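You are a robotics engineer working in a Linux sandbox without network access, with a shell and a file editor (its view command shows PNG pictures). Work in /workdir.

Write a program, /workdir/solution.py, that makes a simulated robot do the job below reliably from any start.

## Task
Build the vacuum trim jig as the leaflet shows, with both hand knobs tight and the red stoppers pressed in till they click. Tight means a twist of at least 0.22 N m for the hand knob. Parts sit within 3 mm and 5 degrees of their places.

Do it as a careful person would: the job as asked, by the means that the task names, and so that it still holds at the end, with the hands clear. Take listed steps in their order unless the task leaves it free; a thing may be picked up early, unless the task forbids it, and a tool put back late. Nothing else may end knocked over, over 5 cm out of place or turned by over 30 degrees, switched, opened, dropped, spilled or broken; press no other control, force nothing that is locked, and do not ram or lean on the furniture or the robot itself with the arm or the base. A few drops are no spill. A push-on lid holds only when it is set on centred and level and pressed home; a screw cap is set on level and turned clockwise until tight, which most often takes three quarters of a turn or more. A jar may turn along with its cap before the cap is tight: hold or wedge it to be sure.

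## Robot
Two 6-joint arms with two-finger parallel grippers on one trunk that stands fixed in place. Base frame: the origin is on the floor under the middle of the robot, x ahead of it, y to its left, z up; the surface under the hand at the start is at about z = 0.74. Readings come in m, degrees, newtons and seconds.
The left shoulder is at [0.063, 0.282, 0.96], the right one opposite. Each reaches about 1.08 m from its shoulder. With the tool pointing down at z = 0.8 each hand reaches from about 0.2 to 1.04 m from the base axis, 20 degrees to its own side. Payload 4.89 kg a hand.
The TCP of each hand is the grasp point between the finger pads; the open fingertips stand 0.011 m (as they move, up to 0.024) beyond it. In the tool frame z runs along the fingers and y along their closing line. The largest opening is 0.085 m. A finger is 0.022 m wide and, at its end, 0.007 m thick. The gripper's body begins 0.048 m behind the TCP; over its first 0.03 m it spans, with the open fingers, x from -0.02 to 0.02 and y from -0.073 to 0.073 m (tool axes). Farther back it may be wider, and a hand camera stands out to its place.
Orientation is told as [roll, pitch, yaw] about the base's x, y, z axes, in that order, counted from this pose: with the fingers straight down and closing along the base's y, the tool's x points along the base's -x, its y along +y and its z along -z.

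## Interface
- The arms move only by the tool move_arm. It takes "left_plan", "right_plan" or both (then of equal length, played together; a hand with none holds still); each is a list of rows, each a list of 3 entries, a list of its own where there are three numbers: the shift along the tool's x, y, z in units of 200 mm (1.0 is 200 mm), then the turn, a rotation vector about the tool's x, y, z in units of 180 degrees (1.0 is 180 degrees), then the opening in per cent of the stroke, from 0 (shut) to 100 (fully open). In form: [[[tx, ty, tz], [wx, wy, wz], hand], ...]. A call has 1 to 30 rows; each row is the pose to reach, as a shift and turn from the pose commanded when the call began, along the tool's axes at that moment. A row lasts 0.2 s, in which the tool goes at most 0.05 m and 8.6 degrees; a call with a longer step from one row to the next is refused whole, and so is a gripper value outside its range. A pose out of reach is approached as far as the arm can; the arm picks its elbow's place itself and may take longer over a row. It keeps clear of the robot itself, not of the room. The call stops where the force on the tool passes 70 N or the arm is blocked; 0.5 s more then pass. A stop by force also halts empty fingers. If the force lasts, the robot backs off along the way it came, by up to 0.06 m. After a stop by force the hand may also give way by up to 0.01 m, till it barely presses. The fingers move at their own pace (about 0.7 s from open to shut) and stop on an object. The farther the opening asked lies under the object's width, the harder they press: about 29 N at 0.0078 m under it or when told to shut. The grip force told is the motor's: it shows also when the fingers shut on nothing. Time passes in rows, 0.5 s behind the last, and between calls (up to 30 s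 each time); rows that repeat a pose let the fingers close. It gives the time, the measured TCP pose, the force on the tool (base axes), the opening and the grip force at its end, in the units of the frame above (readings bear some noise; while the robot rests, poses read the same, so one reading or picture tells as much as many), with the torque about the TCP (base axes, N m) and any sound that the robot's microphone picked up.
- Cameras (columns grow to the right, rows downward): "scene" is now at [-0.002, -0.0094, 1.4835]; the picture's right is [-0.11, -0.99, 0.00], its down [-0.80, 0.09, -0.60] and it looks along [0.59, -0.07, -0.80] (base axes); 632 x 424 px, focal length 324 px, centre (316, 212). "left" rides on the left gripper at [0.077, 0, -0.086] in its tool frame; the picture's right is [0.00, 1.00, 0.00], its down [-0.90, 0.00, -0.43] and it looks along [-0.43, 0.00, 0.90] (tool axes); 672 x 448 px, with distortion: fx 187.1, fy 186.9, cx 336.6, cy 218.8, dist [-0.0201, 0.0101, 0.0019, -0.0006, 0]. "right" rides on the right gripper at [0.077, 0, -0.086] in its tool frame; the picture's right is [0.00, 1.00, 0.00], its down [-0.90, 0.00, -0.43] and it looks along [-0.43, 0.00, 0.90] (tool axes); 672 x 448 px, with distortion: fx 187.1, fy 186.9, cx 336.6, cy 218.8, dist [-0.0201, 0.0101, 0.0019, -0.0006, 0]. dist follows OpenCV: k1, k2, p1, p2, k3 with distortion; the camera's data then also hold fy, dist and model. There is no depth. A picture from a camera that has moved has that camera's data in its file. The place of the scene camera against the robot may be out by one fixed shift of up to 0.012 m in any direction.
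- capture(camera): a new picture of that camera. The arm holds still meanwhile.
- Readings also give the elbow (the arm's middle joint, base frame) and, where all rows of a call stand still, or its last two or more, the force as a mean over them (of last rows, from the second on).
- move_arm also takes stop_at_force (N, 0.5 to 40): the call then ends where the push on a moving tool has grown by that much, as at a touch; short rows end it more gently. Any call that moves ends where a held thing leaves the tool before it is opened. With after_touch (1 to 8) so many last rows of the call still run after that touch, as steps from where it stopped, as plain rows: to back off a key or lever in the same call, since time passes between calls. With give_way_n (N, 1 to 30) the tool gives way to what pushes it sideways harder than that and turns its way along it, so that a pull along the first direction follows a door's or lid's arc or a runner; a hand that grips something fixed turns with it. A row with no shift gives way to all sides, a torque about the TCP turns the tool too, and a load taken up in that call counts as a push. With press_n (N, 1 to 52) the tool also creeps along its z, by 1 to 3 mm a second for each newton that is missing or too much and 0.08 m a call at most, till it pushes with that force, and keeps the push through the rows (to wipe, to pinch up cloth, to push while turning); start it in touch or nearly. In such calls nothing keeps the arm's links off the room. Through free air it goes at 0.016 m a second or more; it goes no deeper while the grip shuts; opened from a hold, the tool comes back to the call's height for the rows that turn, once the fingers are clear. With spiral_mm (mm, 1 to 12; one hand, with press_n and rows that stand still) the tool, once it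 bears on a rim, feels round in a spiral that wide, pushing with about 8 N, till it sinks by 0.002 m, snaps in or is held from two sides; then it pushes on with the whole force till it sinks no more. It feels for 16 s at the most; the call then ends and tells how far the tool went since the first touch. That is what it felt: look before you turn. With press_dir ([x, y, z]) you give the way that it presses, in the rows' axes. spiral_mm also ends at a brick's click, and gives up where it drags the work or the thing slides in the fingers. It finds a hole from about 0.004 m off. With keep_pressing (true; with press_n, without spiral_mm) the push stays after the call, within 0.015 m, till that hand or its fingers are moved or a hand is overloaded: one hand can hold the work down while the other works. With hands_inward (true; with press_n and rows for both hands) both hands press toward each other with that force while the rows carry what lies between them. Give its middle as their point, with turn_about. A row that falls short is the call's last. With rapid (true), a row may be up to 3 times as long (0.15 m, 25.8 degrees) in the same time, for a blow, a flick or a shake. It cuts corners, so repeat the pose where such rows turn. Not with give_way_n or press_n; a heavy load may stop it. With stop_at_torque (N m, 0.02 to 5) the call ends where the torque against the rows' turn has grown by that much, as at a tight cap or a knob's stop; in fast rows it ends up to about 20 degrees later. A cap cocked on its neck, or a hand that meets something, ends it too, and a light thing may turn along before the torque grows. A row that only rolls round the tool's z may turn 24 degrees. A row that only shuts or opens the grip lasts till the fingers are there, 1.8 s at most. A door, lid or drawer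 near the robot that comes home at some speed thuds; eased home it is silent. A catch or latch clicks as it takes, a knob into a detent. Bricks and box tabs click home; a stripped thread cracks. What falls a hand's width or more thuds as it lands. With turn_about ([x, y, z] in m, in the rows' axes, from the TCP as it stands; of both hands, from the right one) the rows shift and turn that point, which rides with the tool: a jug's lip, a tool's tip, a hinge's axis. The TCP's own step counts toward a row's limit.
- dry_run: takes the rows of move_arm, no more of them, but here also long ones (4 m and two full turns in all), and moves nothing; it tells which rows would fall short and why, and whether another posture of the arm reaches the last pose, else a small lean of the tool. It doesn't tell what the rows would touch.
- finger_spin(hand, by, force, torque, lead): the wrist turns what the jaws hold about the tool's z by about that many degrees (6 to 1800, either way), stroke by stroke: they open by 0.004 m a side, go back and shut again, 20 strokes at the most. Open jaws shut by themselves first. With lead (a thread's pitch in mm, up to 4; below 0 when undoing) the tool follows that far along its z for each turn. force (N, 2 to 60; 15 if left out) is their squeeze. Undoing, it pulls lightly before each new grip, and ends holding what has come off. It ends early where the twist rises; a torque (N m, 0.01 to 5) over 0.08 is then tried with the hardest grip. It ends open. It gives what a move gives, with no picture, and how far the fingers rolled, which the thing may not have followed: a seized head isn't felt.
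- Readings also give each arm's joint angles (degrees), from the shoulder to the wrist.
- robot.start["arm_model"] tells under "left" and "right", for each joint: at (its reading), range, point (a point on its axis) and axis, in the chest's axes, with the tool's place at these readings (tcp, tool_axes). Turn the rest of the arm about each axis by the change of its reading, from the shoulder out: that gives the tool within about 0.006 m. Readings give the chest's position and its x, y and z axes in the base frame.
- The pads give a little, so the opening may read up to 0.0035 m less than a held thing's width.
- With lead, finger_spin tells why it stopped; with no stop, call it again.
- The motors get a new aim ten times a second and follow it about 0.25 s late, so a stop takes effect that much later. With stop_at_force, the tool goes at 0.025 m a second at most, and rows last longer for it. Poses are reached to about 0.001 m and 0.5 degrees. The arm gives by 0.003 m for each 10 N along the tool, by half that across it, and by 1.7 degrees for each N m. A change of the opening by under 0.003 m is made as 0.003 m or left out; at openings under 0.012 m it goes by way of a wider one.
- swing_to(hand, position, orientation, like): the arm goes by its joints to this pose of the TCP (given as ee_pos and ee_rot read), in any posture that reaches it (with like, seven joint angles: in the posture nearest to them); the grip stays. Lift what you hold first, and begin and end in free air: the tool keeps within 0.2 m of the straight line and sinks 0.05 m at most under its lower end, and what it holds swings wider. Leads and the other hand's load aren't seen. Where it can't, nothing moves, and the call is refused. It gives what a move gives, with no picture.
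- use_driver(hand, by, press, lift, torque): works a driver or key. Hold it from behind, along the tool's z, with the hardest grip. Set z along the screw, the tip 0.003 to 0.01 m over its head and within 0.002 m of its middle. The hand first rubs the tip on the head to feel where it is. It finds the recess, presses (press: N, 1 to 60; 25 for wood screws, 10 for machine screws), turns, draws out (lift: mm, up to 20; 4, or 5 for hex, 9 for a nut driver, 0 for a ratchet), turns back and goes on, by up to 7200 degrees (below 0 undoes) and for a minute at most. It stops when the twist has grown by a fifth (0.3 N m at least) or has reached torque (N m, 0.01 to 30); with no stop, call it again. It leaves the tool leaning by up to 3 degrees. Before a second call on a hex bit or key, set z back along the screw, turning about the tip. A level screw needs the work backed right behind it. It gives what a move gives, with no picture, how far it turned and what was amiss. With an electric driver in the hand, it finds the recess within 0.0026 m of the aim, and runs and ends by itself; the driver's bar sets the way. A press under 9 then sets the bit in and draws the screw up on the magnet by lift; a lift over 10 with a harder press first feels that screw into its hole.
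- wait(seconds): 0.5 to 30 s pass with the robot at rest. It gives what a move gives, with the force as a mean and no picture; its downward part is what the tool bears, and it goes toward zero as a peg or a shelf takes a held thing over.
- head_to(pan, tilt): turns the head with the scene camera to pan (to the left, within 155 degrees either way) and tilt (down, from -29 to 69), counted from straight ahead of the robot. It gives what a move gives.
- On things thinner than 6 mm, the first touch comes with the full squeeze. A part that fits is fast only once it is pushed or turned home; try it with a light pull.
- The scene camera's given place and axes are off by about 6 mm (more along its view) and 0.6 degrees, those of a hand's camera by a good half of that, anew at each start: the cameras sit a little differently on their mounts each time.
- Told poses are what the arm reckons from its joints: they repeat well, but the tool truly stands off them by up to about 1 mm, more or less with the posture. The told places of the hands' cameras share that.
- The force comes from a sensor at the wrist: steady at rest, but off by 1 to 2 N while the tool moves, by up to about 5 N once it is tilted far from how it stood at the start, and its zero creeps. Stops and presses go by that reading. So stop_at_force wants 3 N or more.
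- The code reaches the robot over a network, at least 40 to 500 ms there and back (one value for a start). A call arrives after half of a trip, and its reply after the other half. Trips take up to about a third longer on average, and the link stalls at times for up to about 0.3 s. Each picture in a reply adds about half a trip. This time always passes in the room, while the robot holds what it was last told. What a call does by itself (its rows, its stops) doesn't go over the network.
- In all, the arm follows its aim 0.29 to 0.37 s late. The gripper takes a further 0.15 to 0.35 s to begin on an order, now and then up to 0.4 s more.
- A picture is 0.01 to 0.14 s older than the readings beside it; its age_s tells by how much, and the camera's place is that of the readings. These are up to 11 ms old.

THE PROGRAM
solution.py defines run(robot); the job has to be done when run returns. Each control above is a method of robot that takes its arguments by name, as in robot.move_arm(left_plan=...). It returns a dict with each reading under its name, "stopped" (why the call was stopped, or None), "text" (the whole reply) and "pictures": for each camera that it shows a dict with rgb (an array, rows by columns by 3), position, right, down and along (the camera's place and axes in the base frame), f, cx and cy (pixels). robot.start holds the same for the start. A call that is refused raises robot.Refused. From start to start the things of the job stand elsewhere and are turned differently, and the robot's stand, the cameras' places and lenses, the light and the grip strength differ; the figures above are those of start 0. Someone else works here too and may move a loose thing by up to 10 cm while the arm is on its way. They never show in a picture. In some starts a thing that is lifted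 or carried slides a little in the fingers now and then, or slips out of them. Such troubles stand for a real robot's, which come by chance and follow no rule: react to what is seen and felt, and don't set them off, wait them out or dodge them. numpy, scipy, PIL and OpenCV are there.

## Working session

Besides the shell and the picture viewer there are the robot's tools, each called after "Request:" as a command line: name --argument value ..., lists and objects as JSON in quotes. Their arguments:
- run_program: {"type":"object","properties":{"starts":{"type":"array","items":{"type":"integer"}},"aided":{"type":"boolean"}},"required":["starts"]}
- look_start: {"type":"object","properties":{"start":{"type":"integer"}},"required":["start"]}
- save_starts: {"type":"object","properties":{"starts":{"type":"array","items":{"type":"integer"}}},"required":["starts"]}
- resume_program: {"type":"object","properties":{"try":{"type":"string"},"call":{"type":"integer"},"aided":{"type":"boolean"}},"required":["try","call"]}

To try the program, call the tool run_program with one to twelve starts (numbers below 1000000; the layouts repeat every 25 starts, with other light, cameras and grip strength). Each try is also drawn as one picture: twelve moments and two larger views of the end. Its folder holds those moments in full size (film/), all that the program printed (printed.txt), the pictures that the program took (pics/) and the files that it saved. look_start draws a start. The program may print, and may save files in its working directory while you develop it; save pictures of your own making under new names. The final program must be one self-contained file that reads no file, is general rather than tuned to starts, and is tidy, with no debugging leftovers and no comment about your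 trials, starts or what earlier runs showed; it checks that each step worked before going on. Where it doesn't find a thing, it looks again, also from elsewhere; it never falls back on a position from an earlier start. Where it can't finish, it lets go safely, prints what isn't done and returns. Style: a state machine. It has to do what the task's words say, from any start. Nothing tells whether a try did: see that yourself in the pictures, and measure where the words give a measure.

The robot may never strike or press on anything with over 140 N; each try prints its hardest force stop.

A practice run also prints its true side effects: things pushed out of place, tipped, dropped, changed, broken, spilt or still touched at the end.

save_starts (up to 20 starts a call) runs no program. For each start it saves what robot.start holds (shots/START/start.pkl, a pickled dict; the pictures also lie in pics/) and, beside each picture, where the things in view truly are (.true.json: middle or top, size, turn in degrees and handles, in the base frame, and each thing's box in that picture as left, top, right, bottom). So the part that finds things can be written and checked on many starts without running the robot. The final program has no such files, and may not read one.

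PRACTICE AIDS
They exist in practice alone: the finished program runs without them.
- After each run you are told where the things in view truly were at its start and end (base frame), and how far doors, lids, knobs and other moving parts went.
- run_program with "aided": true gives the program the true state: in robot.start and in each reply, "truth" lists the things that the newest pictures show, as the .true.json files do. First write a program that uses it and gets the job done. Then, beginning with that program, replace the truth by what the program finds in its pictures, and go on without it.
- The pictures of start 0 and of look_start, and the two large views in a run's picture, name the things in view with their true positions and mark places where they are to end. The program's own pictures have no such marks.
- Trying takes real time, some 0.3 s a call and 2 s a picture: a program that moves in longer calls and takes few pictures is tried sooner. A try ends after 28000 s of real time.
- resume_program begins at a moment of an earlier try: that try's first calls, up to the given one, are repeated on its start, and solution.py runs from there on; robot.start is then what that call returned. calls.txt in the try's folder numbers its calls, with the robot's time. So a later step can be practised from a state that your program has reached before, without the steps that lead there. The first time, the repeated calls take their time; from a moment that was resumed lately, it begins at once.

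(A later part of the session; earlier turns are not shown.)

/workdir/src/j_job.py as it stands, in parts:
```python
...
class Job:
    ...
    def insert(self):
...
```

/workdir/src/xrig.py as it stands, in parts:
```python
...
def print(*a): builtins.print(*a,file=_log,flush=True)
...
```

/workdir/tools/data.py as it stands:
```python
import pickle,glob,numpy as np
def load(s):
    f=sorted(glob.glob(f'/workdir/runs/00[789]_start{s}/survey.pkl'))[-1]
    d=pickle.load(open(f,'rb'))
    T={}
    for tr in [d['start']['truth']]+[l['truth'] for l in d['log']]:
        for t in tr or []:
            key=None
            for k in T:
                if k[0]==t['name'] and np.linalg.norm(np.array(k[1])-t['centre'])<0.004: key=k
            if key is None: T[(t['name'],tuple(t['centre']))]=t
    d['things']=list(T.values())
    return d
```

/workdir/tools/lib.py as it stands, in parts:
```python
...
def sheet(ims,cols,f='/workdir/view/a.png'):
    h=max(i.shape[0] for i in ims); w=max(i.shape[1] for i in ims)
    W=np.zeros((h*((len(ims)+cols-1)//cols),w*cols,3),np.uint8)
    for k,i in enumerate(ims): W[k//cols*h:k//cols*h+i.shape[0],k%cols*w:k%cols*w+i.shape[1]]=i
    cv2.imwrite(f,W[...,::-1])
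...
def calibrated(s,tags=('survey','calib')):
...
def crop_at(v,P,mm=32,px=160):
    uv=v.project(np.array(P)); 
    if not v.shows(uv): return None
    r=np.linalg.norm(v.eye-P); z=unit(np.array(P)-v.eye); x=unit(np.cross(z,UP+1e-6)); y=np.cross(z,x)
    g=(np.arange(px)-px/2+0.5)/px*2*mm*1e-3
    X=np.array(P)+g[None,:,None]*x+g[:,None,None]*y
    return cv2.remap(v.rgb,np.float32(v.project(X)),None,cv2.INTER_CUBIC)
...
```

```bash
cd /workdir; cat src/g_small.py; cat tools/lg.sh; cat tools/see.py; ls runs; W=220 tools/lg.sh 033 | grep -v settle | grep -v play | tail -60
```

```text
# ---------------------------------------------------------------- finding small parts

RESTING_TILTS = {'ball': (0, 92), 'bushing': (0, 77, 180), 'stopper': (0, 69, 180), 'dowel': (0, 90),
                 'ring': (0, 90), 'knob': (0, 102, 180)}
SMALL = tuple(RESTING_TILTS)
TWO_ENDED = ('dowel', 'ring')


def novelty(view):
    """Where a picture shows colours, or edges of many directions, that no known thing accounts for."""
    usable = view.open & (view.strange >= 0)
    field = edge_field(cv2.GaussianBlur(view.smooth, (0, 0), 0.6) / view.camera.white, 0.07)
    field *= (cv2.erode(np.uint8(usable & ~view.known_edges.any(2)), np.ones((3, 3), np.uint8)) > 0)[..., None]
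    strength = cv2.GaussianBlur(np.linalg.norm(field, axis=2), (0, 0), 5)
    corners = strength - 0.8 * np.linalg.norm(cv2.GaussianBlur(field, (0, 0), 5), axis=2)
    strange = cv2.GaussianBlur(view.strange * usable, (0, 0), 5)
    return corners * (0.5 + strange) + 0.08 * strange ** 2


def loose_spots(views, known, region, count):
    """Points in space where all views agree that something unknown lies."""
    points = np.array([region.points(0.004, level) for level in (0.008, 0.02, 0.032)])
    total, weights = np.zeros(points.shape[:3]), np.zeros(points.shape[:3])
    for view in views:
        seen = np.linalg.norm(points - view.eye, axis=-1) < 0.33
        seen[seen] = view.sees(points[seen], known)
        column, row = np.rint(view.project(points[seen])).astype(int).T
        weight = np.linalg.norm(points[seen] - view.eye, axis=1) ** -3
        total[seen] += weight * np.log(novelty(view)[row, column] + 0.02)
        weights[seen] += weight
    score = np.exp((total + 15 * np.log(0.02)) / (weights + 15)) - 0.04
    return [points[score[:, row, column].argmax(), row, column] for row, column in peaks(score.max(0), count, 3)]


@cache
def attitudes(kind):
    """Rotations that cover all ways in which a small part can lie."""
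    count, spins = (200, range(0, 180, 15)) if kind == 'knob' else (420, [0])
    heights, bearings = 1 - 2 * np.arange(count) / (count - 1), np.arange(count) * 137.508
    return np.array([turn('z', bearing) @ turn('x', np.degrees(np.arccos(height))) @ turn('z', spin)
                     for height, bearing in zip(heights, bearings) for spin in spins
                     if height > -0.01 or kind not in TWO_ENDED])


class Patch:
    """The part of a view round a point, as a camera aimed at that point would show it, at 1 mm a pixel."""

    BODY, SHIFT = 28, 22

    def __init__(self, view, centre, others):
        self.sight = centre - view.eye
        self.distance = np.linalg.norm(self.sight)
        self.axes = aligning(UP, unit(self.sight))
        self.zoom = view.focal[0] / self.distance * MM / 3
        steps = np.arange(-self.BODY - self.SHIFT, self.BODY + self.SHIFT + 1) * MM
        points = grid(pose(centre, self.axes), steps, steps, 0)
        pixels = view.project(points)
        self.image, self.strange = view.sample(pixels), np.maximum(read(view.strange, pixels), 0)
        known = read(view.known_edges, pixels, cv2.INTER_NEAREST)
        fresh = ramp((known * unit(read(edge_field(view.smooth, 1), pixels))).sum(-1), 0.85, 0.4)
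        self.edges = edge_field(self.image, 0.04) * fresh[..., None]
        nearer = points + (view.eye - points) * 0.02 / self.distance
        self.seen = view.sees(nearer.reshape(-1, 3), [t for t in others if t.kind in SMALL or t.middle[2] > centre[2]])
        self.seen = self.seen.reshape(points.shape[:2])

    def amount(self, colour):
        """The area in square mm that has this colour, near the middle."""
        core = slice(self.SHIFT + 10, -self.SHIFT - 10)
        return (likeness(colour, self.image) * self.strange * self.seen)[core, core].sum()

    def cells(self, offsets):
        local = offsets @ self.axes
        xy = local[..., :2] * self.distance / (self.distance + local[..., 2:])
        column, row = np.moveaxis(np.clip(np.rint(xy / MM), -self.BODY, self.BODY).astype(int) + self.BODY, -1, 0)
        return row * (2 * self.BODY + 1) + column

    def scores(self, shape, rotations, offsets):
        """The evidence for a shape in each of the rotations, with its middle at each of the offsets."""
        side = 2 * self.BODY + 1
        colours = sorted(set(shape.colours) - {None})
        layers = np.dstack([self.edges, np.ones(self.seen.shape)]
                           + [worth_of(c, self.image, self.strange) for c in colours]) * self.seen[..., None]
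        layers = cv2.GaussianBlur(np.float32(layers), (0, 0), 0.8)
        windows = np.lib.stride_tricks.sliding_window_view(layers, (side, side), (0, 1))[::2, ::2]
        eyes = shape.middle - self.sight @ rotations
        points, along, length = shape.outline(eyes)
        along = (along @ rotations.transpose(0, 2, 1) @ self.axes)[..., :2]
        length = length * np.linalg.norm(along, axis=-1) / MM * self.zoom
        edge_cells = self.cells((points - shape.middle) @ rotations.transpose(0, 2, 1))
        face_cells = self.cells((shape.faces[:, :3] - shape.middle) @ rotations.transpose(0, 2, 1))
        face_layer = 3 + np.array([colours.index(c) if c else 0 for c in shape.colours])
        direction = doubled(along)
        values = np.c_[length * direction[..., 0], length * direction[..., 1], -0.2 * length,
                       shape.showing(eyes) / MM ** 2 * self.zoom ** 2]
        cells = np.c_[edge_cells, edge_cells + side ** 2, edge_cells + 2 * side ** 2, face_cells + face_layer * side ** 2]
        used = values != 0
        templates = sparse.csr_matrix((np.float32(values[used]), cells[used], np.r_[0, np.cumsum(used.sum(1))]),
                                      (len(rotations), layers.shape[2] * side ** 2))
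        scores = templates @ np.ascontiguousarray(windows.reshape(len(windows) ** 2, -1).T)
        shifts = np.clip(np.rint((offsets @ self.axes)[:, :2] / MM / 2 + self.SHIFT / 2), 0, self.SHIFT).astype(int)
        return scores[:, shifts[:, 1] * (self.SHIFT + 1) + shifts[:, 0]]


def views_of(views, point, count, others):
    """The nearest views that see a point, from sides as different as may be."""
    around = point + np.r_[np.eye(3), -np.eye(3)[:2]] * 0.008
    worth = {view: view.sees(around, others).mean() ** 2 / np.linalg.norm(point - view.eye) ** 2 for view in views}
    chosen = []
    while len(chosen) < count and worth and max(worth.values()) > 0:
        best = max(worth, key=worth.get)
        chosen.append(best)
        worth = {view: value * ramp(angle_between(view.eye - point, best.eye - point), -5, 25)
                 for view, value in worth.items() if view is not best}
    return chosen


def top_of(things, points):
    """The height of the highest of the things, or of the bench, at these points."""
    top = np.full(len(points), TABLE)
    for thing in things:
        near = np.flatnonzero(np.linalg.norm((points - thing.middle)[:, :2], axis=1) < thing.shape.radius)
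        back = inverse(thing.pose)
        above = apply(back, np.c_[points[near, :2], np.full(len(near), 2.0)])
        for solid in thing.shape.solids if len(near) else ():
            enter, leave = crossing(solid, above, -back[:3, 2])
            top[near] = np.maximum(top[near], np.where(enter < leave, 2.0003 - enter, 0))
    return top


def unlikeliness(thing, others):
    """What speaks against a pose of a small part: that it floats, or sinks into something, or is a rare one."""
    tilt = angle_between(thing.pose[:3, 2], UP)
    if thing.corners[:, 2].max() < top_of(others, thing.middle[None])[0] + 0.006:
        return np.inf
    room = clearance(thing.shape.hull, thing.pose[None], others).min() / MM
    sunk = (TABLE - thing.corners[:, 2].min()) / MM if tilt < 3 else -room
    rare = 8 * (3 < tilt < 177) + 14 * (thing.kind == 'ring' and 20 < tilt < 160) + 20 * (thing.kind == 'ball' and tilt > 110)
    return rare + 4 * max(room - 1.2, 0) + 4 * max(sunk - 2, 0)


class Guess:
    """A small part at a pose, with what the pictures and its support say for it."""

    def __init__(self, views, thing, others):
        self.thing, self.rating = thing, Rating(views, thing, others)
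        self.worth = self.rating.evidence - unlikeliness(thing, others)


def rest_on(thing, others):
    """Lets a part down onto what is just under it, or lifts it out of that; tells whether there is such a thing."""
    lifts = np.arange(-4, 4.1, 0.25) * MM
    free = clearance(thing.shape.hull, np.array([shifted(thing.pose, z * UP) for z in lifts]), others).min(0) > -1e-4
    if free[0] or not free[-1]:
        return False
    thing.pose = shifted(thing.pose, lifts[free][0] * UP)
    return True


def settled(views, thing, others):
    """Refines a small part; where it lies about as such parts come to rest, it is taken to lie just so."""
    refine(views, [thing], FREE, NEAR, others)
    if thing.kind in TWO_ENDED and thing.pose[2, 2] < 0:
        thing.pose = thing.pose @ pose(2 * thing.shape.middle, turn('x', 180))
    R = thing.pose[:3, :3]
    bearing = np.degrees(np.arctan2(R[1, 2], R[0, 2])) + 90
    if thing.kind != 'knob':
        thing.pose[:3, :3] = turn('z', bearing) @ turn('x', angle_between(R[:, 2], UP))
    free = Guess(views, thing, others)
    for tilt in RESTING_TILTS[thing.kind]:
        rest = turn('z', bearing if 0 < tilt < 180 else yaw_of(R)) @ turn('x', tilt)
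        off = min(gap(pose(R=R), pose(R=rest @ turn('z', spin)))[1] for spin in (0, 180))
        if (off if thing.kind == 'knob' else angle_between(R[:, 2], rest[:, 2])) < (30 if tilt % 180 == 0 else 12):
            resting = Thing(thing.kind, pose(thing.middle - rest @ thing.shape.middle, rest))
            refine(views, [resting], spread(0.005, (0.001, 0.001, 10)), NEAR, others)
            if rest_on(resting, others):
                refine(views, [resting], spread((0.005, 0.005, 0.0004), (0.001, 0.001, 10)), NEAR[1:], others)
            guess = Guess(views, resting, others)
            if guess.worth > free.worth - 0.04 * free.rating.length:
                return guess
    return free


def identify(views, spot, kinds, others):
    """Guesses at the small part near a spot: the best for each of the kinds that its colour allows."""
    views = views_of(views, spot, 4, others)
    patches = [Patch(view, spot, others) for view in views]
    if len(patches) < 2:
        return []
    steps = np.arange(-14, 15, 2) * MM
    offsets = np.array(list(product(steps, steps, np.arange(-26, 15, 2) * MM)))
    ground = top_of(others, grid(pose(spot), 2 * steps, 2 * steps, 0).reshape(-1, 3)).max()
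    guesses = []
    for kind in kinds:
        shape, rotations = SHAPES[kind], attitudes(kind)
        colour, least = {'stopper': ('red', 50), 'bushing': ('brass', 80), 'knob': ('black', 120)}.get(kind, ('grey', 25))
        if np.mean([patch.amount(colour) for patch in patches]) < least:
            continue
        scores = np.concatenate([sum(patch.scores(shape, rotations[k:k + 420], offsets) for patch in patches)
                                 for k in range(0, len(rotations), 420)])
        foot = (rotations[:, 2] @ (shape.corners - shape.middle).T).min(1)[:, None] + spot[2] + offsets[:, 2]
        scores[(foot < TABLE - 0.003) | (foot > ground + 0.004)] = -np.inf
        best, place = scores.max(1), scores.argmax(1)
        tilts = np.degrees(np.arccos(rotations[:, 2, 2]))
        bands = [np.flatnonzero((tilts >= low) & (tilts < high)) for low, high in pairwise((0, 1, 58, 95, 135, 181))]
        starts = [band[best[band].argmax()] for band in bands if len(band)]
        tries = [settled(views, Thing(kind, pose(spot + offsets[place[k]] - rotations[k] @ shape.middle, rotations[k])),
                         others) for k in starts if best[k] > max(0.5 * best.max(), 0)]
        guesses += sorted(tries, key=lambda guess: -guess.worth)[:1]
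    return guesses


def find_small(views, wanted, known, region):
    """The wanted small parts, a kind for each, as far as the views show them."""
    found, wanted = [], list(wanted)

    def accept(guesses, least):
        for guess in sorted(guesses, key=lambda guess: -guess.worth):
            thing = guess.thing
            if guess.worth > least and thing.kind in wanted and not any(t.touches(thing.middle, 0.003) for t in found):
                found.append(thing)
                wanted.remove(thing.kind)

    for least in (24, 10):
        if wanted:
            fresh, guesses = [view.discounting(known + found) for view in views], []
            for spot in loose_spots(fresh, known + found, region, len(wanted) + 5):
                if wanted and not any(thing.touches(spot, 0.004) for thing in found):
                    guesses += identify(fresh, spot, sorted(set(wanted)), known + found)
                    accept(guesses, 70 if {'bushing', 'knob', 'ring', 'stopper'} & set(wanted) else 35)
            accept(guesses, least)
    return found
#!/bin/bash
# condensed log: lg.sh run [from] [to]
f=$(ls -d /workdir/runs/$1*|tail -1)/log.txt
awk -v a=${2:-0} -v b=${3:-99999} '($1+0>=a && $1+0<=b) || $1+0==0' $f | grep -v '^ *0.0 \| route \| settle \|play . [0-9]* {\(.rapid.: True\)\?} .* w [0-9.]*  $' | sed 's/  */ /g; s/\[ /[/g; s/ \]/]/g; s/ real [0-9]* cpu [0-9]* mem [0-9]*//' | cut -c1-${W:-230}
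from lib import *
import os
os.chdir('/tmp'); exec(open('/workdir/src/y_dev.py').read().split('SAVE_AT =')[0].replace("open('log.txt', 'w')","None"))
Thing.__module__='x'
# usage: see.py run pattern [crop mm] [cols] [scale]
run=sys.argv[1]; files=[f for p in sys.argv[2].split(',') for f in sorted(glob.glob('/workdir/runs/%s*/see_%s*.pkl'%(run,p)))]
crop=eval(sys.argv[3]) if len(sys.argv)>3 else None; cols=int(sys.argv[4]) if len(sys.argv)>4 else 2; scale=float(sys.argv[5]) if len(sys.argv)>5 else 1
ims=[]
for f in files:
    views,things=undump(f)
    for v in views[:6]:
        ims.append(label(draw(v,things if os.environ.get('RAW') is None else [],scale,crop),os.path.basename(f)[4:-4]))
sheet(ims,cols); print(len(ims))
002_start1
004_start10
005_start10
006_start3
007_start0
007_start16
008_start1
008_start10
008_start11
008_start12
008_start2
008_start3
008_start4
008_start5
008_start6
008_start7
008_start8
008_start9
009_start13
009_start14
009_start15
009_start17
009_start18
009_start19
009_start20
009_start21
009_start22
009_start23
009_start24
010_start10
011_start20
012_start11
012_start20
013_start20
014_start20
015_start20
016_start20
017_start20
018_start20
019_start20
020_start20
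021_start20
022_start20
023_start20
024_start20
025_start20
026_start20
027_start20
028_start20
029_start20
030_start20
031_start20
032_start20
033_start20
 726.8 resume /workdir/runs/033_start20 726.8
 726.8 resumed /workdir/runs/032_start20/state_0427_726.4.pkl
 726.8 == seat call 427 knob
 729.8 == aim call 428 knob
 729.8 hold [-0.54 -0.03 -0.37] [-0.01 0.04 -0.02] edges 0.55 colour 0.63
 729.8 base seen [-0.38 0.01 0.46] [-0.07 0.01 0.1] edges 0.73
 736.5 Q (0, 0, 0) [0.18 0.08 10.31] [-0.52 -0.32 6.81] [-0.52 -0.32 6.81] [-3.6 -1.3 6.5] pull -1.1 
 738.0 hold [0.13 -0.01 -0.22] [-0.01 -0.01 -0.01] edges 0.54 colour 0.67
 738.0 base seen [-0.37 0.36 0.3] [-0.07 0. -0.04] edges 0.73
 749.2 Q (0.7, 0, 0) [0.61 -0.12 8.99] [0.71 -0.12 7.59] [0.71 -0.12 7.59] [-0.8 -0.4 6.2] pull -1.6 
 750.8 hold [0.25 -0.02 0.21] [-0.01 0.02 -0.01] edges 0.54 colour 0.61
 750.8 base seen [-0.17 0.4 0.45] [-0.03 0.01 -0.21] edges 0.89
 765.5 Q (-0.7, 0, 0) [-0.49 -0.09 8.83] [-0.6 -0.12 7.43] [-0.6 -0.12 7.43] [-1.1 -0.5 6.1] pull -0.1 
 767.1 hold [0.13 0. -0.09] [0. 0. 0.01] edges 0.49 colour 0.81
 767.1 base seen [0.16 -0.62 0.36] [-0.02 0.01 0.2] edges 0.85
 775.1 Q (0, 0.7, 0) [-0.18 0.66 9.1] [-0.19 0.52 7.6] [-0.29 0.52 7.6] [-1.3 -1.3 7.7] pull -2.3 
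 776.7 hold [0.32 -0.01 0.04] [-0. 0.01 -0.] edges 0.48 colour 0.71
 776.7 base seen [-0.48 -0.13 0.26] [-0.03 0.01 0.05] edges 0.86
 783.1 Q (0, -0.7, 0) [-0.11 -0.67 9.06] [-0.39 -0.93 7.66] [-0.39 -0.93 7.66] [-0.5 -0.7 5.9] pull -0.1 
 784.6 hold [0. -0.02 -0.09] [-0.01 0.02 -0.01] edges 0.50 colour 0.72
 784.6 base seen [0.44 -0.17 0.37] [-0.04 0.01 0.12] edges 0.86
 791.0 Q (1.4, 0, 0) [1.19 -0.17 9.04] [0.97 -0.1 7.94] [0.9 -0.12 7.94] [-3.8 -1.6 6.1] pull 0.0 
 792.6 hold [0.3 0.02 0.06] [0.01 0.03 0.05] edges 0.47 colour 0.73
 792.6 base seen [0.12 0.38 0.29] [-0.01 0.01 -0.19] edges 0.86
 802.6 Q (-1.4, 0, 0) [-1.23 0.13 8.86] [-1.1 0.01 7.96] [-0.95 0.2 7.96] [-1.1 -0.4 5.7] pull 0.2 
 804.2 hold [-0.06 -0.01 -0.03] [-0.01 0.02 -0.] edges 0.49 colour 0.69
 804.2 base seen [-0.43 -0.42 0.4] [-0.04 0.01 0.18] edges 0.86
 813.9 Q (0, 1.4, 0) [0.17 1.44 9.48] [0.27 1.44 9.28] [0.27 1.44 9.28] [-0.2 -0.3 6.3] pull -0.3 
 815.5 hold [0.16 -0.02 0.2] [0. -0.01 -0.01] edges 0.47 colour 0.81
 815.5 base seen [-0.24 -0.46 0.22] [-0.06 0. 0.04] edges 0.64
 823.4 Q (0, -1.4, 0) [0.13 -1.21 9.27] [-0.17 -1.01 8.37] [-0.17 -1.01 8.37] [-0.3 2.9 5.7] pull -0.3 
 825.0 hold [0.14 -0.03 0.06] [0. 0.02 -0.01] edges 0.49 colour 0.69
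 825.0 base seen [0.72 0.06 0.24] [-0.07 0. -0.03] edges 0.74
 858.6 Q (2, 0, 1) [2.14 0.43 9.58] [2.13 0.43 9.28] [0.27 -0.22 9.01] [-3.2 -4.2 6.6] pull -0.8 the right tool went since the first touch: [-0.001, 0.0005, -0.0004]
 860.2 hold [-0.03 -0.03 0.06] [0.01 0. -0.02] edges 0.51 colour 0.69
 860.2 base seen [-1. 0.29 0.38] [-0.05 0. -0.23] edges 0.52
 870.8 Q (0, 2, 1) [0.06 2.1 9.58] [0.06 2.1 9.18] [-0.64 1.77 8.38] [0.7 2. 0.6] pull -0.1 the right tool went since the first touch: [-0.0007, -0.0006, -0.0009]
 872.3 hold [0.06 0.02 0.01] [0.01 0.01 0.02] edges 0.51 colour 0.70
 872.3 base seen [-2.11 -0.12 0.35] [-0.06 0.01 0.04] edges 0.69
 907.9 Q (0, 0, 1) [-0.15 -0.11 8.89] [-0.18 -0.08 8.79] [-1.8 -1.46 8.91] [-2.3 -4. 7.5] pull -0.2 the right tool went since the first touch: [-0.0006, -0.0004, -0.0001]
```

View /workdir/start0/pics/000_scene.png

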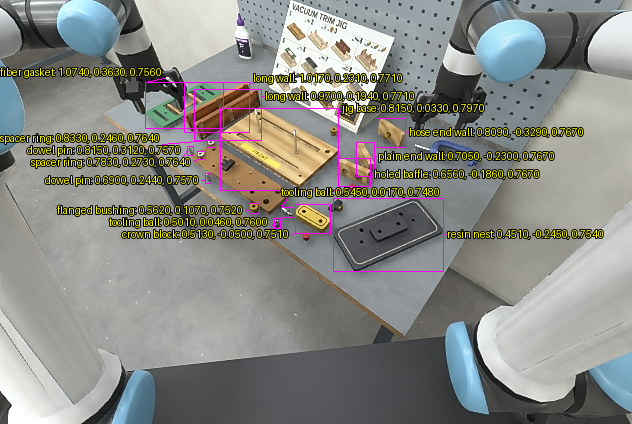

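```bash
cd /workdir; for r in 029 031 032; do echo "#### $r"; W=200 tools/lg.sh $r | head -48; done; cat src/x2.py | head -90
```

```text
#### 029
 698.2 resume /workdir/runs/029_start20 698.2
 698.2 resumed /workdir/runs/028_start20/state_0414_697.9.pkl
 698.2 == choose call 414 ring
 698.2 == inspect call 414 knob
 704.9 inspect knob moved 0.3 0.0 worth 145 edges 0.68 colour 0.89
 704.9 == plan call 418 knob
 704.9 plan knob right cost 0.8 tilts 0 0 w 0.012 seat [-80. 0. 106.] drop 0.0
 704.9 == fetch call 418 knob
 714.4 fetch knob moved 0.1 0.4 edges 0.60 colour 0.63
 720.9 play r 7 {'stop_at_force': 6} off [0.44 0.26 -0.03] F [0.3 0.2 0.7] w 26.4 
 722.7 gripped 13.2 for 12.0 35.2
 723.9 hold [0.7 -0.02 0.73] [-0. 2.45 -0.03] edges 0.69 colour 0.82
 723.9 == seat call 427 knob
 727.3 == aim call 428 knob
 727.3 hold [-0.02 -0.01 0.13] [0. -0.02 -0.02] edges 0.72 colour 0.77
 727.3 base seen [-0.62 0.12 -0.05] [0.03 0.01 0.05] edges 0.67
 732.3 == insert call 432 knob
 732.3 Q over [-0.13 -0.32 10.01] spin 44 F [-0.2 0.2 -0.3] T [-0.02 -0.02 0.01] w 12.8 
 734.1 play r 6 {'stop_at_force': 4} off [-0.93 -0.16 3.5] F [-0.5 0.7 0.4] w 12.8 stopped in row 5 (right hand): FORCE 
 734.1 Q touch [0.64 -0.79 5.21] spin 44 F [-0.5 0.7 0.4] T [-0.12 -0.06 0.01] w 12.8 
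 734.1 hold [0.47 -0.03 0.24] [0.01 1.75 -0.03] edges 0.62 colour 0.83
 734.1 Q look [0.74 -0.45 5.95] spin 44 F [-0.5 0.7 0.4] T [-0.12 -0.06 0.01] w 12.8 
 734.1 == tighten call 434 knob
#### 031
 846.3 resume /workdir/runs/031_start20 846.3
 846.3 resumed /workdir/runs/030_start20/state_0434_734.4.pkl
 846.3 == tighten call 434 knob
 847.9 play r 3 {'stop_at_torque': 0.25} off [0.34 -0.09 -0.2] F [7. 2.9 2.7] w 12.8 
 847.9 Q turn 0 0 z 885.0 spin 29.6 F [7. 2.9 2.7] T [-0.12 0.06 0.03] w 12.8 
 849.5 play r 3 {'stop_at_torque': 0.25} off [0.67 -0.15 0.] F [6.6 0.7 2.5] w 12.8 
 849.5 Q turn 0 1 z 885.2 spin 14.1 F [6.6 0.7 2.5] T [-0.14 -0.09 0.03] w 12.8 
 851.1 play r 3 {'stop_at_torque': 0.25} off [0.92 -0.52 -0.1] F [6.2 0.2 3.] w 12.8 
 851.1 Q turn 0 2 z 885.1 spin -0.9 F [6.2 0.2 3.] T [-0.06 -0.08 0.02] w 12.8 
 852.8 play r 3 {'stop_at_torque': 0.25} off [1.05 -0.86 -0.2] F [6.6 -0.2 2.6] w 12.8 
 852.8 Q turn 0 3 z 885.0 spin -16.1 F [6.6 -0.2 2.6] T [0.02 -0.06 0.04] w 12.8 
 854.4 play r 3 {'stop_at_torque': 0.25} off [0.81 -1.41 -0.4] F [6.8 -0.4 2.6] w 12.8 
 854.4 Q turn 0 4 z 884.8 spin -31.4 F [6.8 -0.4 2.6] T [0.02 -0.17 0.05] w 12.8 
 855.9 play r 3 {'stop_at_torque': 0.25} off [0.8 -1.69 -0.2] F [6.6 -3.1 2.4] w 12.8 
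 855.9 Q turn 0 5 z 885.0 spin -46.4 F [6.6 -3.1 2.4] T [-0.06 -0.19 0.04] w 12.8 
 857.5 play r 3 {'stop_at_torque': 0.25} off [0.8 -1.62 -0.5] F [4.5 -5.2 2.5] w 12.8 
 857.5 Q turn 0 6 z 884.7 spin -61.7 F [4.5 -5.2 2.5] T [0.09 -0.13 0.04] w 12.8 
 859.1 play r 3 {'stop_at_torque': 0.25} off [0.35 -1.95 -0.6] F [5.3 -4.1 3.8] w 12.8 
 859.1 Q turn 0 7 z 884.6 spin -76.7 F [5.3 -4.1 3.8] T [-0.01 0.09 0.04] w 12.8 
 860.8 play r 3 {'stop_at_torque': 0.25} off [0.18 -2.21 -0.6] F [4.2 -5. 3.1] w 12.8 
 860.8 Q turn 0 8 z 884.6 spin -91.6 F [4.2 -5. 3.1] T [-0.04 -0.19 0.05] w 12.8 
 862.3 play r 3 {'stop_at_torque': 0.25} off [-0.16 -2.33 -0.5] F [4.1 -4.8 3.7] w 12.8 
 862.3 Q turn 0 9 z 884.7 spin -106.6 F [4.1 -4.8 3.7] T [-0.03 -0.04 0.06] w 12.8 
 863.9 play r 3 {'stop_at_torque': 0.25} off [-0.71 -2.5 -0.4] F [2.3 -5. 3.4] w 12.8 
 863.9 Q turn 0 10 z 884.8 spin -121.5 F [2.3 -5. 3.4] T [-0.08 -0.04 0.06] w 12.8 
 865.6 play r 3 {'stop_at_torque': 0.25} off [-0.89 -2.18 -0.8] F [1.1 -5.3 2.7] w 12.8 
 865.6 Q turn 0 11 z 884.4 spin -136.3 F [1.1 -5.3 2.7] T [-0.1 -0.08 0.06] w 12.8 
 872.3 Q regrip z 884.8 spin 44.6 F [4.7 0.5 3.2] T [-0.06 0.06 -0.01] w 12.8 
 873.9 play r 3 {'stop_at_torque': 0.25} off [-0.46 -0.79 -0.4] F [4.5 1.7 2.8] w 12.8 
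 873.9 Q turn 1 0 z 884.8 spin 29.6 F [4.5 1.7 2.8] T [0.06 0.12 0.03] w 12.8 
 875.5 play r 3 {'stop_at_torque': 0.25} off [-0.53 -0.75 -0.6] F [3.6 -0.5 3.4] w 12.8 
 875.5 Q turn 1 1 z 884.6 spin 14.3 F [3.6 -0.5 3.4] T [-0.11 0.06 0.04] w 12.8 
 877.1 play r 3 {'stop_at_torque': 0.25} off [-0.58 -1.02 -0.5] F [4.3 0.4 3.1] w 12.8 
 877.1 Q turn 1 2 z 884.7 spin -1.1 F [4.3 0.4 3.1] T [-0.18 0.19 0.03] w 12.8 
 878.7 play r 3 {'stop_at_torque': 0.25} off [-0.55 -1.06 -0.8] F [3.6 -1. 3.4] w 12.8 
 878.7 Q turn 1 3 z 884.4 spin -16.5 F [3.6 -1. 3.4] T [0.02 -0.14 0.04] w 12.8 
 880.3 play r 3 {'stop_at_torque': 0.25} off [-0.59 -1.31 -0.6] F [2.9 -1.2 3.5] w 12.8 
 880.3 Q turn 1 4 z 884.6 spin -31.3 F [2.9 -1.2 3.5] T [-0.08 0.18 0.04] w 12.8 
 881.9 play r 3 {'stop_at_torque': 0.25} off [-0.6 -1.49 -0.8] F [2.1 -1.9 3.1] w 12.8 
 881.9 Q turn 1 5 z 884.4 spin -46.3 F [2.1 -1.9 3.1] T [-0.05 -0.15 0.05] w 12.8 
 883.5 play r 3 {'stop_at_torque': 0.25} off [-0.8 -1.52 -0.9] F [1.9 -1.8 2.8] w 12.8 
 883.5 Q turn 1 6 z 884.3 spin -61.5 F [1.9 -1.8 2.8] T [-0.05 -0.25 0.03] w 12.8 
 885.1 play r 3 {'stop_at_torque': 0.25} off [-0.95 -1.65 -0.9] F [2.8 -1.7 3.6] w 12.8 
 885.1 Q turn 1 7 z 884.3 spin -76.4 F [2.8 -1.7 3.6] T [-0.09 -0.15 0.04] w 12.8 
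 886.7 play r 3 {'stop_at_torque': 0.25} off [-0.82 -1.61 -1.] F [2.1 -2.9 3.9] w 12.8 
 886.7 Q turn 1 8 z 884.2 spin -91.5 F [2.1 -2.9 3.9] T [-0.02 -0.19 0.04] w 12.8 
 888.3 play r 3 {'stop_at_torque': 0.25} off [-1.26 -1.73 -1.1] F [1.3 -3.3 3.4] w 12.8 
 888.3 Q turn 1 9 z 884.1 spin -106.6 F [1.3 -3.3 3.4] T [-0.01 -0.26 0.05] w 12.8 
#### 032
 698.2 resume /workdir/runs/032_start20 698.2
 698.2 resumed /workdir/runs/029_start20/state_0414_698.2.pkl
 698.2 == choose call 414 ring
 698.2 == inspect call 414 knob
 705.0 inspect knob moved 0.3 0.0 worth 134 edges 0.68 colour 0.85
 705.0 == plan call 418 knob
 705.0 plan knob right cost 0.9 tilts 0 0 w 0.012 seat [-80. 0. 106.] drop 0.0
 705.0 == fetch call 418 knob
 716.7 fetch knob moved 0.3 0.2 edges 0.64 colour 0.64
 723.4 play r 7 {'stop_at_force': 6} off [0.42 0.05 0.11] F [0.3 0.7 0.3] w 26.4 
 725.2 gripped 12.8 for 12.0 35.2
 726.4 hold [0.58 -0.02 0.9] [-0.01 2.47 -0.03] edges 0.67 colour 0.76
 726.4 == seat call 427 knob
 729.8 == aim call 428 knob
 729.8 hold [0.21 -0.01 -0.15] [0.01 0.66 -0.01] edges 0.72 colour 0.50
 729.8 base seen [-0.59 -0.17 0.29] [-0.07 0. 0.1] edges 0.73
 736.5 == thread call 433 knob
 738.1 play r 5 {'stop_at_force': 4} off [0.21 0.2 4.66] F [0.4 0.5 1.2] w 12.8 stopped in row 4 (right hand): FORCE 
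 738.1 touch [-0.16 0.19 6.66]
 743.8 play r 23 {'press_n': 5, 'press_dir': [0.05059294007671332, -0.003486181137566314, 0.9987132726440913]} off [0.1 -1.16 -0.67] F [-0.1 -2.1 7.4] w 12.8 
 745.1 pull -0.7
 751.9 == withdraw call 438 knob
 751.9 RETRY knob
 753.1 == aim call 439 knob
 753.1 hold [0.68 -0.02 0.51] [0. 2.23 -0.03] edges 0.68 colour 0.38
 753.1 base seen [-0.53 0.64 0.26] [-0.07 0.01 -0.27] edges 0.85
 758.3 == thread call 443 knob
 760.0 play r 5 {'stop_at_force': 4} off [0.04 0.04 2.89] F [-0.3 -0.1 0.9] w 12.8 stopped in row 5 (right hand): FORCE 
 760.0 touch [0.44 -0.45 4.88]
 765.7 play r 23 {'press_n': 5, 'press_dir': [0.09063258019778014, 0.001738145290060035, 0.9958828817976758]} off [-0.54 -2. 0.13] F [-2.3 -7.5 5.] w 12.8 
 767.0 pull -2.8000000000000003
 768.4 == tighten call 447 knob
 781.7 play r 23 {'stop_at_torque': 0.16} off [0.66 -1.5 0.33] F [2.9 -1.3 -0.2] w 12.8 
 781.7 stroke 2 twist 0.04 [2.9 -1.3 -0.2]
 781.7 == tighten call 451 knob
 794.2 play r 23 {'stop_at_torque': 0.16} off [-0.74 -1.8 0.67] F [-2. -4.3 1.] w 12.8 
 794.2 stroke 3 twist 0.02 [-2. -4.3 1.]
 794.2 == tighten call 455 knob
 807.2 play r 23 {'stop_at_torque': 0.16} off [-0.94 -1.1 0.1] F [-1.6 -4.1 0.7] w 12.8 
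 807.2 stroke 4 twist 0.02 [-1.6 -4.1 0.7]
 807.2 == tighten call 459 knob
 819.8 play r 23 {'stop_at_torque': 0.16} off [-0.84 -1.1 0.52] F [-2.8 -4.4 0.8] w 12.8 
 819.8 stroke 5 twist 0.03 [-2.8 -4.4 0.8]
 819.8 == tighten call 463 knob
 832.4 play r 23 {'stop_at_torque': 0.16} off [-0.94 -1.2 0.35] F [-2.3 -4.3 0.2] w 12.8 
 832.4 stroke 6 twist 0.02 [-2.3 -4.3 0.2]
 832.4 == tighten call 467 knob
 845.0 play r 23 {'stop_at_torque': 0.16} off [-0.94 -1.2 -0.02] F [-3. -4.8 0.4] w 12.8 
import json, time, builtins
_log=open('log.txt','w')
def print(*a): builtins.print(*a,file=_log,flush=True)
class Arm:
    def __init__(s,rig,hand):
        s.rig=rig; s.hand=hand; s.kin=Kinematics(hand,rig.reading); s.aim=s.measured(); s.opening=100
    def measured(s):
        r=s.rig.reading
        return pose(r[s.hand+'_ee_pos'],Rotation.from_euler('xyz',r[s.hand+'_ee_rot'],degrees=True).as_matrix()@FINGERS_DOWN)
    def play(s,poses,**kw):
        for k in range(0,len(poses),30):
            back=inverse(s.aim); rows=[]
            for T in poses[k:k+30]:
                D=back@T; rows.append([(D[:3,3]/0.2).tolist(),(rotvec(D[:3,:3])/np.pi).tolist(),s.opening])
            s.rig.reading=s.rig.robot.move_arm(**{s.hand+'_plan':rows},**kw); s.aim=poses[k:k+30][-1]
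            if s.rig.reading['stopped']: print('STOP',s.rig.reading['stopped']); s.aim=s.measured(); return
    def travel(s,T,step=0.09,ang=20):
        a,b=s.kin.stance(s.aim),s.kin.stance(T)
        n=1
        while True:
            u=np.arange(n+1)/n; u=u*u*(3-2*u)
            P=[s.kin.tool(a+(b-a)*t) for t in u]
            g=np.array([gap(P[i],P[i+1]) for i in range(n)])
            if g[:,0].max()<=step and g[:,1].max()<=ang: break
            n+=1
        t=time.time();c=s.rig.reading['clock']
        s.play(P[1:]+[T],rapid=True)
        D=inverse(T)@s.measured()
        print('travel',s.hand,b.round(2),n,'err',(D[:3,3]*1e3).round(1),np.degrees(rotvec(D[:3,:3])).round(2),'sim %.1f real %.1f'%(s.rig.reading['clock']-c,time.time()-t))
class Rig:
    def __init__(s,robot):
        s.robot=robot; s.reading=robot.start; s.arms={h:Arm(s,h) for h in HANDS}; s.log=[]
    def cap(s,c,tag):
        t=time.time()
        r=s.robot.capture(camera=c); p=r['pictures'][c]
        if c!='scene':
            D=inverse(s.arms[c].aim@CAMERA_MOUNT)@pose(p['position'],np.array([p['right'],p['down'],p['along']]).T)
            print('  cap',tag,(D[:3,3]*1e3).round(1),np.degrees(rotvec(D[:3,:3])).round(2),p['age_s'],'real %.1f'%(time.time()-t), [k for k in r if 'ee_' in k])
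        s.log.append(dict(tag=tag,cam=c,pic=p,truth=r.get('truth'),aim=None if c=='scene' else s.arms[c].aim))
def view_pose(arm,Q,height,lean,spin):
    d=Q-arm.kin.shoulder; pan=np.degrees(np.arctan2(d[1],d[0]))+arm.kin.side*9
    R=turn('z',pan)@turn('y',-lean)@turn('z',spin)@FINGERS_DOWN
    ray=R@unit([-0.1,0,1]); off=R@CAMERA_MOUNT[:3,3]
    t=(height+off[2]-Q[2])/-ray[2]
    return pose(Q-t*ray-off,R)
def run(robot):
    import pickle
    t0=time.time()
    rig=Rig(robot)
    b=[t for t in robot.start['truth'] if t['name']=='jig base'][0]
    yaw=b['yaw'] if b['yaw']<0 else b['yaw']-180
    B=flat_pose(*b['centre'][:2],TABLE,yaw)
    def park(h):
        a=rig.arms[h]; a.travel(a.kin.tool([a.kin.side*55,0.42,1.05,0,0,0]))
    for h in HANDS: park(h)
    rig.cap('scene','scene')
    st=[]
    for i,x in enumerate(np.linspace(-0.39,0.39,7)):
        for y in [-0.2,-0.04,0.13][::1 if i%2 else -1]: st.append(apply(B,[x,y,0]))
    dist=lambda h,Q:np.linalg.norm((Q-rig.arms[h].kin.shoulder)[:2])
    use=[h for h in HANDS if dist(h,B[:3,3])<0.97]
    for h in use:
        a=rig.arms[h]
        mine=[Q for Q in st if min(use,key=lambda g:dist(g,Q))==h]
        if h=='right': mine=mine[::-1]
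        first=True
        def look(Q,tag,spins):
            now=a.kin.stance(a.aim); best=None
            for lean in (0,10,20,30,38):
                for spin in spins:
                    T=view_pose(a,Q,0.89,lean,spin); s=a.kin.stance(T)
                    rel=apply(inverse(B),[T[:3,3],(T@CAMERA_MOUNT)[:3,3]])
                    if a.kin.slack(s)<0 or rel[0,1]>0.2 or rel[1,1]>0.26: continue
                    c=lean+abs(s[5]-now[5])*0.06
                    if best is None or c<best[0]: best=(c,T)
            if best is None: print('no view',Q); return
            a.travel(best[1]); rig.cap(h,tag)
        for Q in mine: look(Q,'survey',range(-150,151,30))
        spins=[-120,0,120] if a.kin.stance(a.aim)[5]<0 else [120,0,-120]
        for sp in spins: look(B[:3,3],'calib',[sp])
        if h=='left':
            T=B@pose((0.08,0.0,0.25),turn('z',90)@turn('y',-30)@FINGERS_DOWN)
            if a.kin.reaches(T): a.travel(T); rig.cap(h,'leaflet')
        park(h)
    pickle.dump(dict(start={k:v for k,v in robot.start.items() if k!='pictures'},log=rig.log),open('survey.pkl','wb'))
    print('total real',time.time()-t0)
```

```bash
cd /workdir; export OMP_NUM_THREADS=1 OPENBLAS_NUM_THREADS=1; ls runs/033_start20/pics | head -30; cat tools/lib.py | head -70; python - <<'E'
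import cv2,glob,numpy as np
fs=sorted(glob.glob('runs/033_start20/pics/*right.png'))
print(len(fs))
ims=[cv2.resize(cv2.imread(f)[200:340,276:396],None,fx=3.2,fy=3.2,interpolation=cv2.INTER_CUBIC) for f in fs[-12:]]
ims=[(255*(i/255.)**0.6).astype(np.uint8) for i in ims]
cv2.imwrite('view/a.png',np.vstack([np.hstack([ims[k] for k in r]) for r in ((0,1,2,4),(6,7,9,11))]))
E
```

```text
485_right.json
485_right.png
487_right.json
487_right.png
494_right.json
494_right.png
503_right.json
503_right.png
514_right.json
514_right.png
522_right.json
522_right.png
528_right.json
528_right.png
534_right.json
534_right.png
542_right.json
542_right.png
550_right.json
550_right.png
558_right.json
558_right.png
571_right.json
571_right.png
578_right.json
578_right.png
import sys,glob,pickle,time
sys.path.insert(0,'/workdir/tools')
for _f in sorted(glob.glob('/workdir/src/[a-w]_*.py')): exec(compile(open(_f).read(),_f,'exec'))
from data import load
def note(*a): pass
np.set_printoptions(precision=2,suppress=True,linewidth=170)
def draw(view,things,scale=2,crop=None,colour=(0,255,0),mask=False,occl=True):
    im=view.rgb.copy()
    if mask: im[view.open==0]=im[view.open==0]//2+np.array([0,0,100],np.uint8)
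    x0,y0,x1,y1=crop or (0,0,im.shape[1],im.shape[0])
    im=cv2.warpAffine(im,np.array([[scale,0,(0.5-x0)*scale-0.5],[0,scale,(0.5-y0)*scale-0.5]],float),(int((x1-x0)*scale),int((y1-y0)*scale)),flags=cv2.INTER_CUBIC)
    for i,(shape,T) in enumerate([(t.shape,t.pose) for t in things]):
        p,a,l=(q[0] for q in shape.outline(apply(inverse(T),view.eye)[None]))
        P=apply(T,p[l>0])
        if occl: P=P[~hidden_by(things[:i]+things[i+1:],P,view.eye)]
        uv=view.project(P); uv=uv[view.shows(uv)]
        for u in (uv+0.5-(x0,y0))*scale-0.5: cv2.circle(im,(int(round(u[0])),int(round(u[1]))),0 if scale<3 else 1,colour,-1)
    return im
def sheet(ims,cols,f='/workdir/view/a.png'):
    h=max(i.shape[0] for i in ims); w=max(i.shape[1] for i in ims)
    W=np.zeros((h*((len(ims)+cols-1)//cols),w*cols,3),np.uint8)
    for k,i in enumerate(ims): W[k//cols*h:k//cols*h+i.shape[0],k%cols*w:k%cols*w+i.shape[1]]=i
    cv2.imwrite(f,W[...,::-1])
def label(im,t,row=0):
    cv2.putText(im,str(t),(2,12+12*row),0,0.42,(0,0,0),3); cv2.putText(im,str(t),(2,12+12*row),0,0.42,(255,255,0),1); return im
def truth_base(d):
    b=[t for t in d['things'] if t['name']=='jig base'][0]; return flat_pose(*b['centre'][:2],TABLE,b['yaw'])
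def calibrated(s,tags=('survey','calib')):
    d=load(s); M=pickle.load(open('/workdir/view/mounts.pkl','rb')); cams={h:Camera() for h in HANDS}; vs=[]
    for h in HANDS:
        if (s,h) in M: cams[h].mount=M[s,h]
    vs=[View(l['pic'],cams[l['cam']],0.0853) for l in d['log'] if l['tag'] in tags]
    d['views']=vs; d['cams']=cams; d['base']=M[s,'baseleft']; d['bench']=d['base']@flat_pose(0,0,0,180*(s==3))
    for c in cams.values():
        if any(v.camera is c for v in vs): c.balance([v for v in vs if v.camera is c],Region(d['bench'],(-.45,.45),(-.26,.2)).points(0.02).reshape(-1,3))
    return d
def crop_at(v,P,mm=32,px=160):
    uv=v.project(np.array(P)); 
    if not v.shows(uv): return None
    r=np.linalg.norm(v.eye-P); z=unit(np.array(P)-v.eye); x=unit(np.cross(z,UP+1e-6)); y=np.cross(z,x)
    g=(np.arange(px)-px/2+0.5)/px*2*mm*1e-3
    X=np.array(P)+g[None,:,None]*x+g[:,None,None]*y
    return cv2.remap(v.rgb,np.float32(v.project(X)),None,cv2.INTER_CUBIC)
NAMES={'jig base':'base','small parts board':'rack','long wall':'long wall','plain end wall':'plain wall','holed baffle':'baffle','hose end wall':'hose wall','fiber gasket':'gasket','resin nest':'nest','crown block':'crown','tooling ball':'ball','hand knob':'knob','flanged bushing':'bushing','port stopper':'stopper','spacer ring':'ring','dowel pin':'dowel'}
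def truth_poses(d):
    out=[]
    for t in d['things']:
        if t['name'] in NAMES and t['tilt']==0:
            T=flat_pose(*t['centre'][:2],t['foot_top_z'][0],t['yaw'])
            if t['name']=='hose end wall': T=T@pose((-0.011,0,0))
            if t['name']=='jig base': T=d['base']
            out.append((NAMES[t['name']],T))
    if not any(k=='rack' for k,T in out): out.append(('rack',d['base']@pose((0,-0.172,0))))
    return out

def truth_err(d,th):
    best=None
    for t in d['things']:
        if NAMES.get(t['name'])==th.kind:
            e=(th.middle-t['centre'])*1e3
            if best is None or np.linalg.norm(e)<best[0]: best=(np.linalg.norm(e),wrap(yaw_of(th.pose)-t['yaw']),angle_between(th.pose[:3,2],UP)-t['tilt'])
    return best or (999,0,0)
13
```

View /workdir/view/a.png

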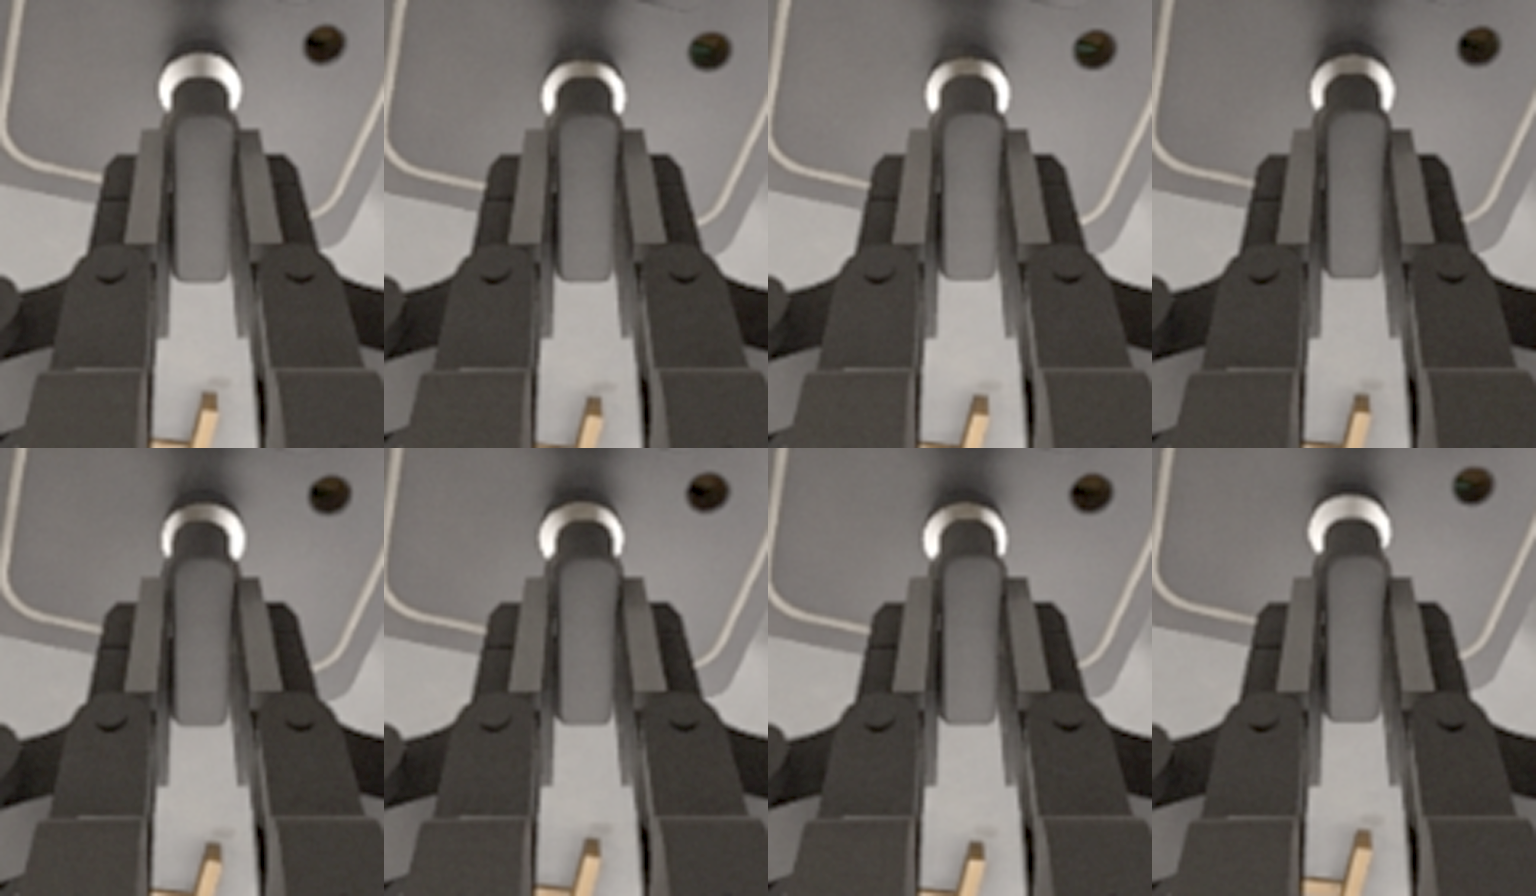

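```bash
cd /workdir; export OMP_NUM_THREADS=1 OPENBLAS_NUM_THREADS=1; ls runs/032_start20/ runs/032_start20/pics | head -50; cat tools/data.py; cat > /tmp/k1.py <<'E'
import sys; sys.path.insert(0,'/workdir/tools')
from lib import *
ims=[]
for s in (20,12,10,15):
    d=calibrated(s)
    for t in d['things']:
        if t['name']=='hand knob':
            print(s,t)
            if t['tilt'] in (0,180):
                vs=sorted(d['views'],key=lambda v:np.linalg.norm(v.eye-t['centre']))[:4]
                for v in vs:
                    c=crop_at(v,t['centre'],32,240)
                    if c is not None: ims.append((255*(c/255.)**0.6).astype(np.uint8))
sheet(ims,6)
E
python /tmp/k1.py
```

```text
runs/032_start20/:
calls.txt
film
film.png
log.txt
pics
printed.txt
see_0421_fetch.pkl
see_0427_hold.pkl
see_0429_hold.pkl
see_0440_hold.pkl
solution.py
state_0414_698.2.pkl
state_0427_726.4.pkl
state_0447_768.4.pkl
state_0451_781.7.pkl
state_0455_794.2.pkl
state_0459_807.2.pkl
state_0463_819.8.pkl
state_0467_832.4.pkl
state_0471_845.0.pkl
state_0475_857.7.pkl
state_0479_870.5.pkl
state_0483_882.6.pkl
state_0487_893.1.pkl
state_0491_901.4.pkl
state_0495_909.4.pkl
state_0499_917.4.pkl
state_0503_925.5.pkl

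runs/032_start20/pics:
471_left.json
471_left.png
473_left.json
473_left.png
475_left.json
475_left.png
478_right.json
478_right.png
484_right.json
484_right.png
486_right.json
486_right.png
498_right.json
498_right.png
import pickle,glob,numpy as np
def load(s):
    f=sorted(glob.glob(f'/workdir/runs/00[789]_start{s}/survey.pkl'))[-1]
    d=pickle.load(open(f,'rb'))
    T={}
    for tr in [d['start']['truth']]+[l['truth'] for l in d['log']]:
        for t in tr or []:
            key=None
            for k in T:
                if k[0]==t['name'] and np.linalg.norm(np.array(k[1])-t['centre'])<0.004: key=k
            if key is None: T[(t['name'],tuple(t['centre']))]=t
    d['things']=list(T.values())
    return d
12 {'name': 'hand knob', 'centre': [0.657, 0.152, 0.774], 'size': [0.044, 0.02, 0.03], 'yaw': -135.0, 'tilt': 0, 'foot_top_z': [0.759, 0.789]}
12 {'name': 'hand knob', 'centre': [0.762, -0.176, 0.749], 'size': [0.044, 0.02, 0.03], 'yaw': -133.0, 'tilt': 102, 'foot_top_z': [0.737, 0.762]}
10 {'name': 'hand knob', 'centre': [0.252, 0.274, 0.749], 'size': [0.044, 0.02, 0.03], 'yaw': 167.0, 'tilt': 102, 'foot_top_z': [0.737, 0.762]}
15 {'name': 'hand knob', 'centre': [0.535, 0.051, 0.755], 'size': [0.044, 0.02, 0.03], 'yaw': -142.0, 'tilt': 180, 'foot_top_z': [0.74, 0.77]}
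15 {'name': 'hand knob', 'centre': [0.826, 0.418, 0.749], 'size': [0.044, 0.02, 0.03], 'yaw': -9.0, 'tilt': 102, 'foot_top_z': [0.737, 0.762]}
```

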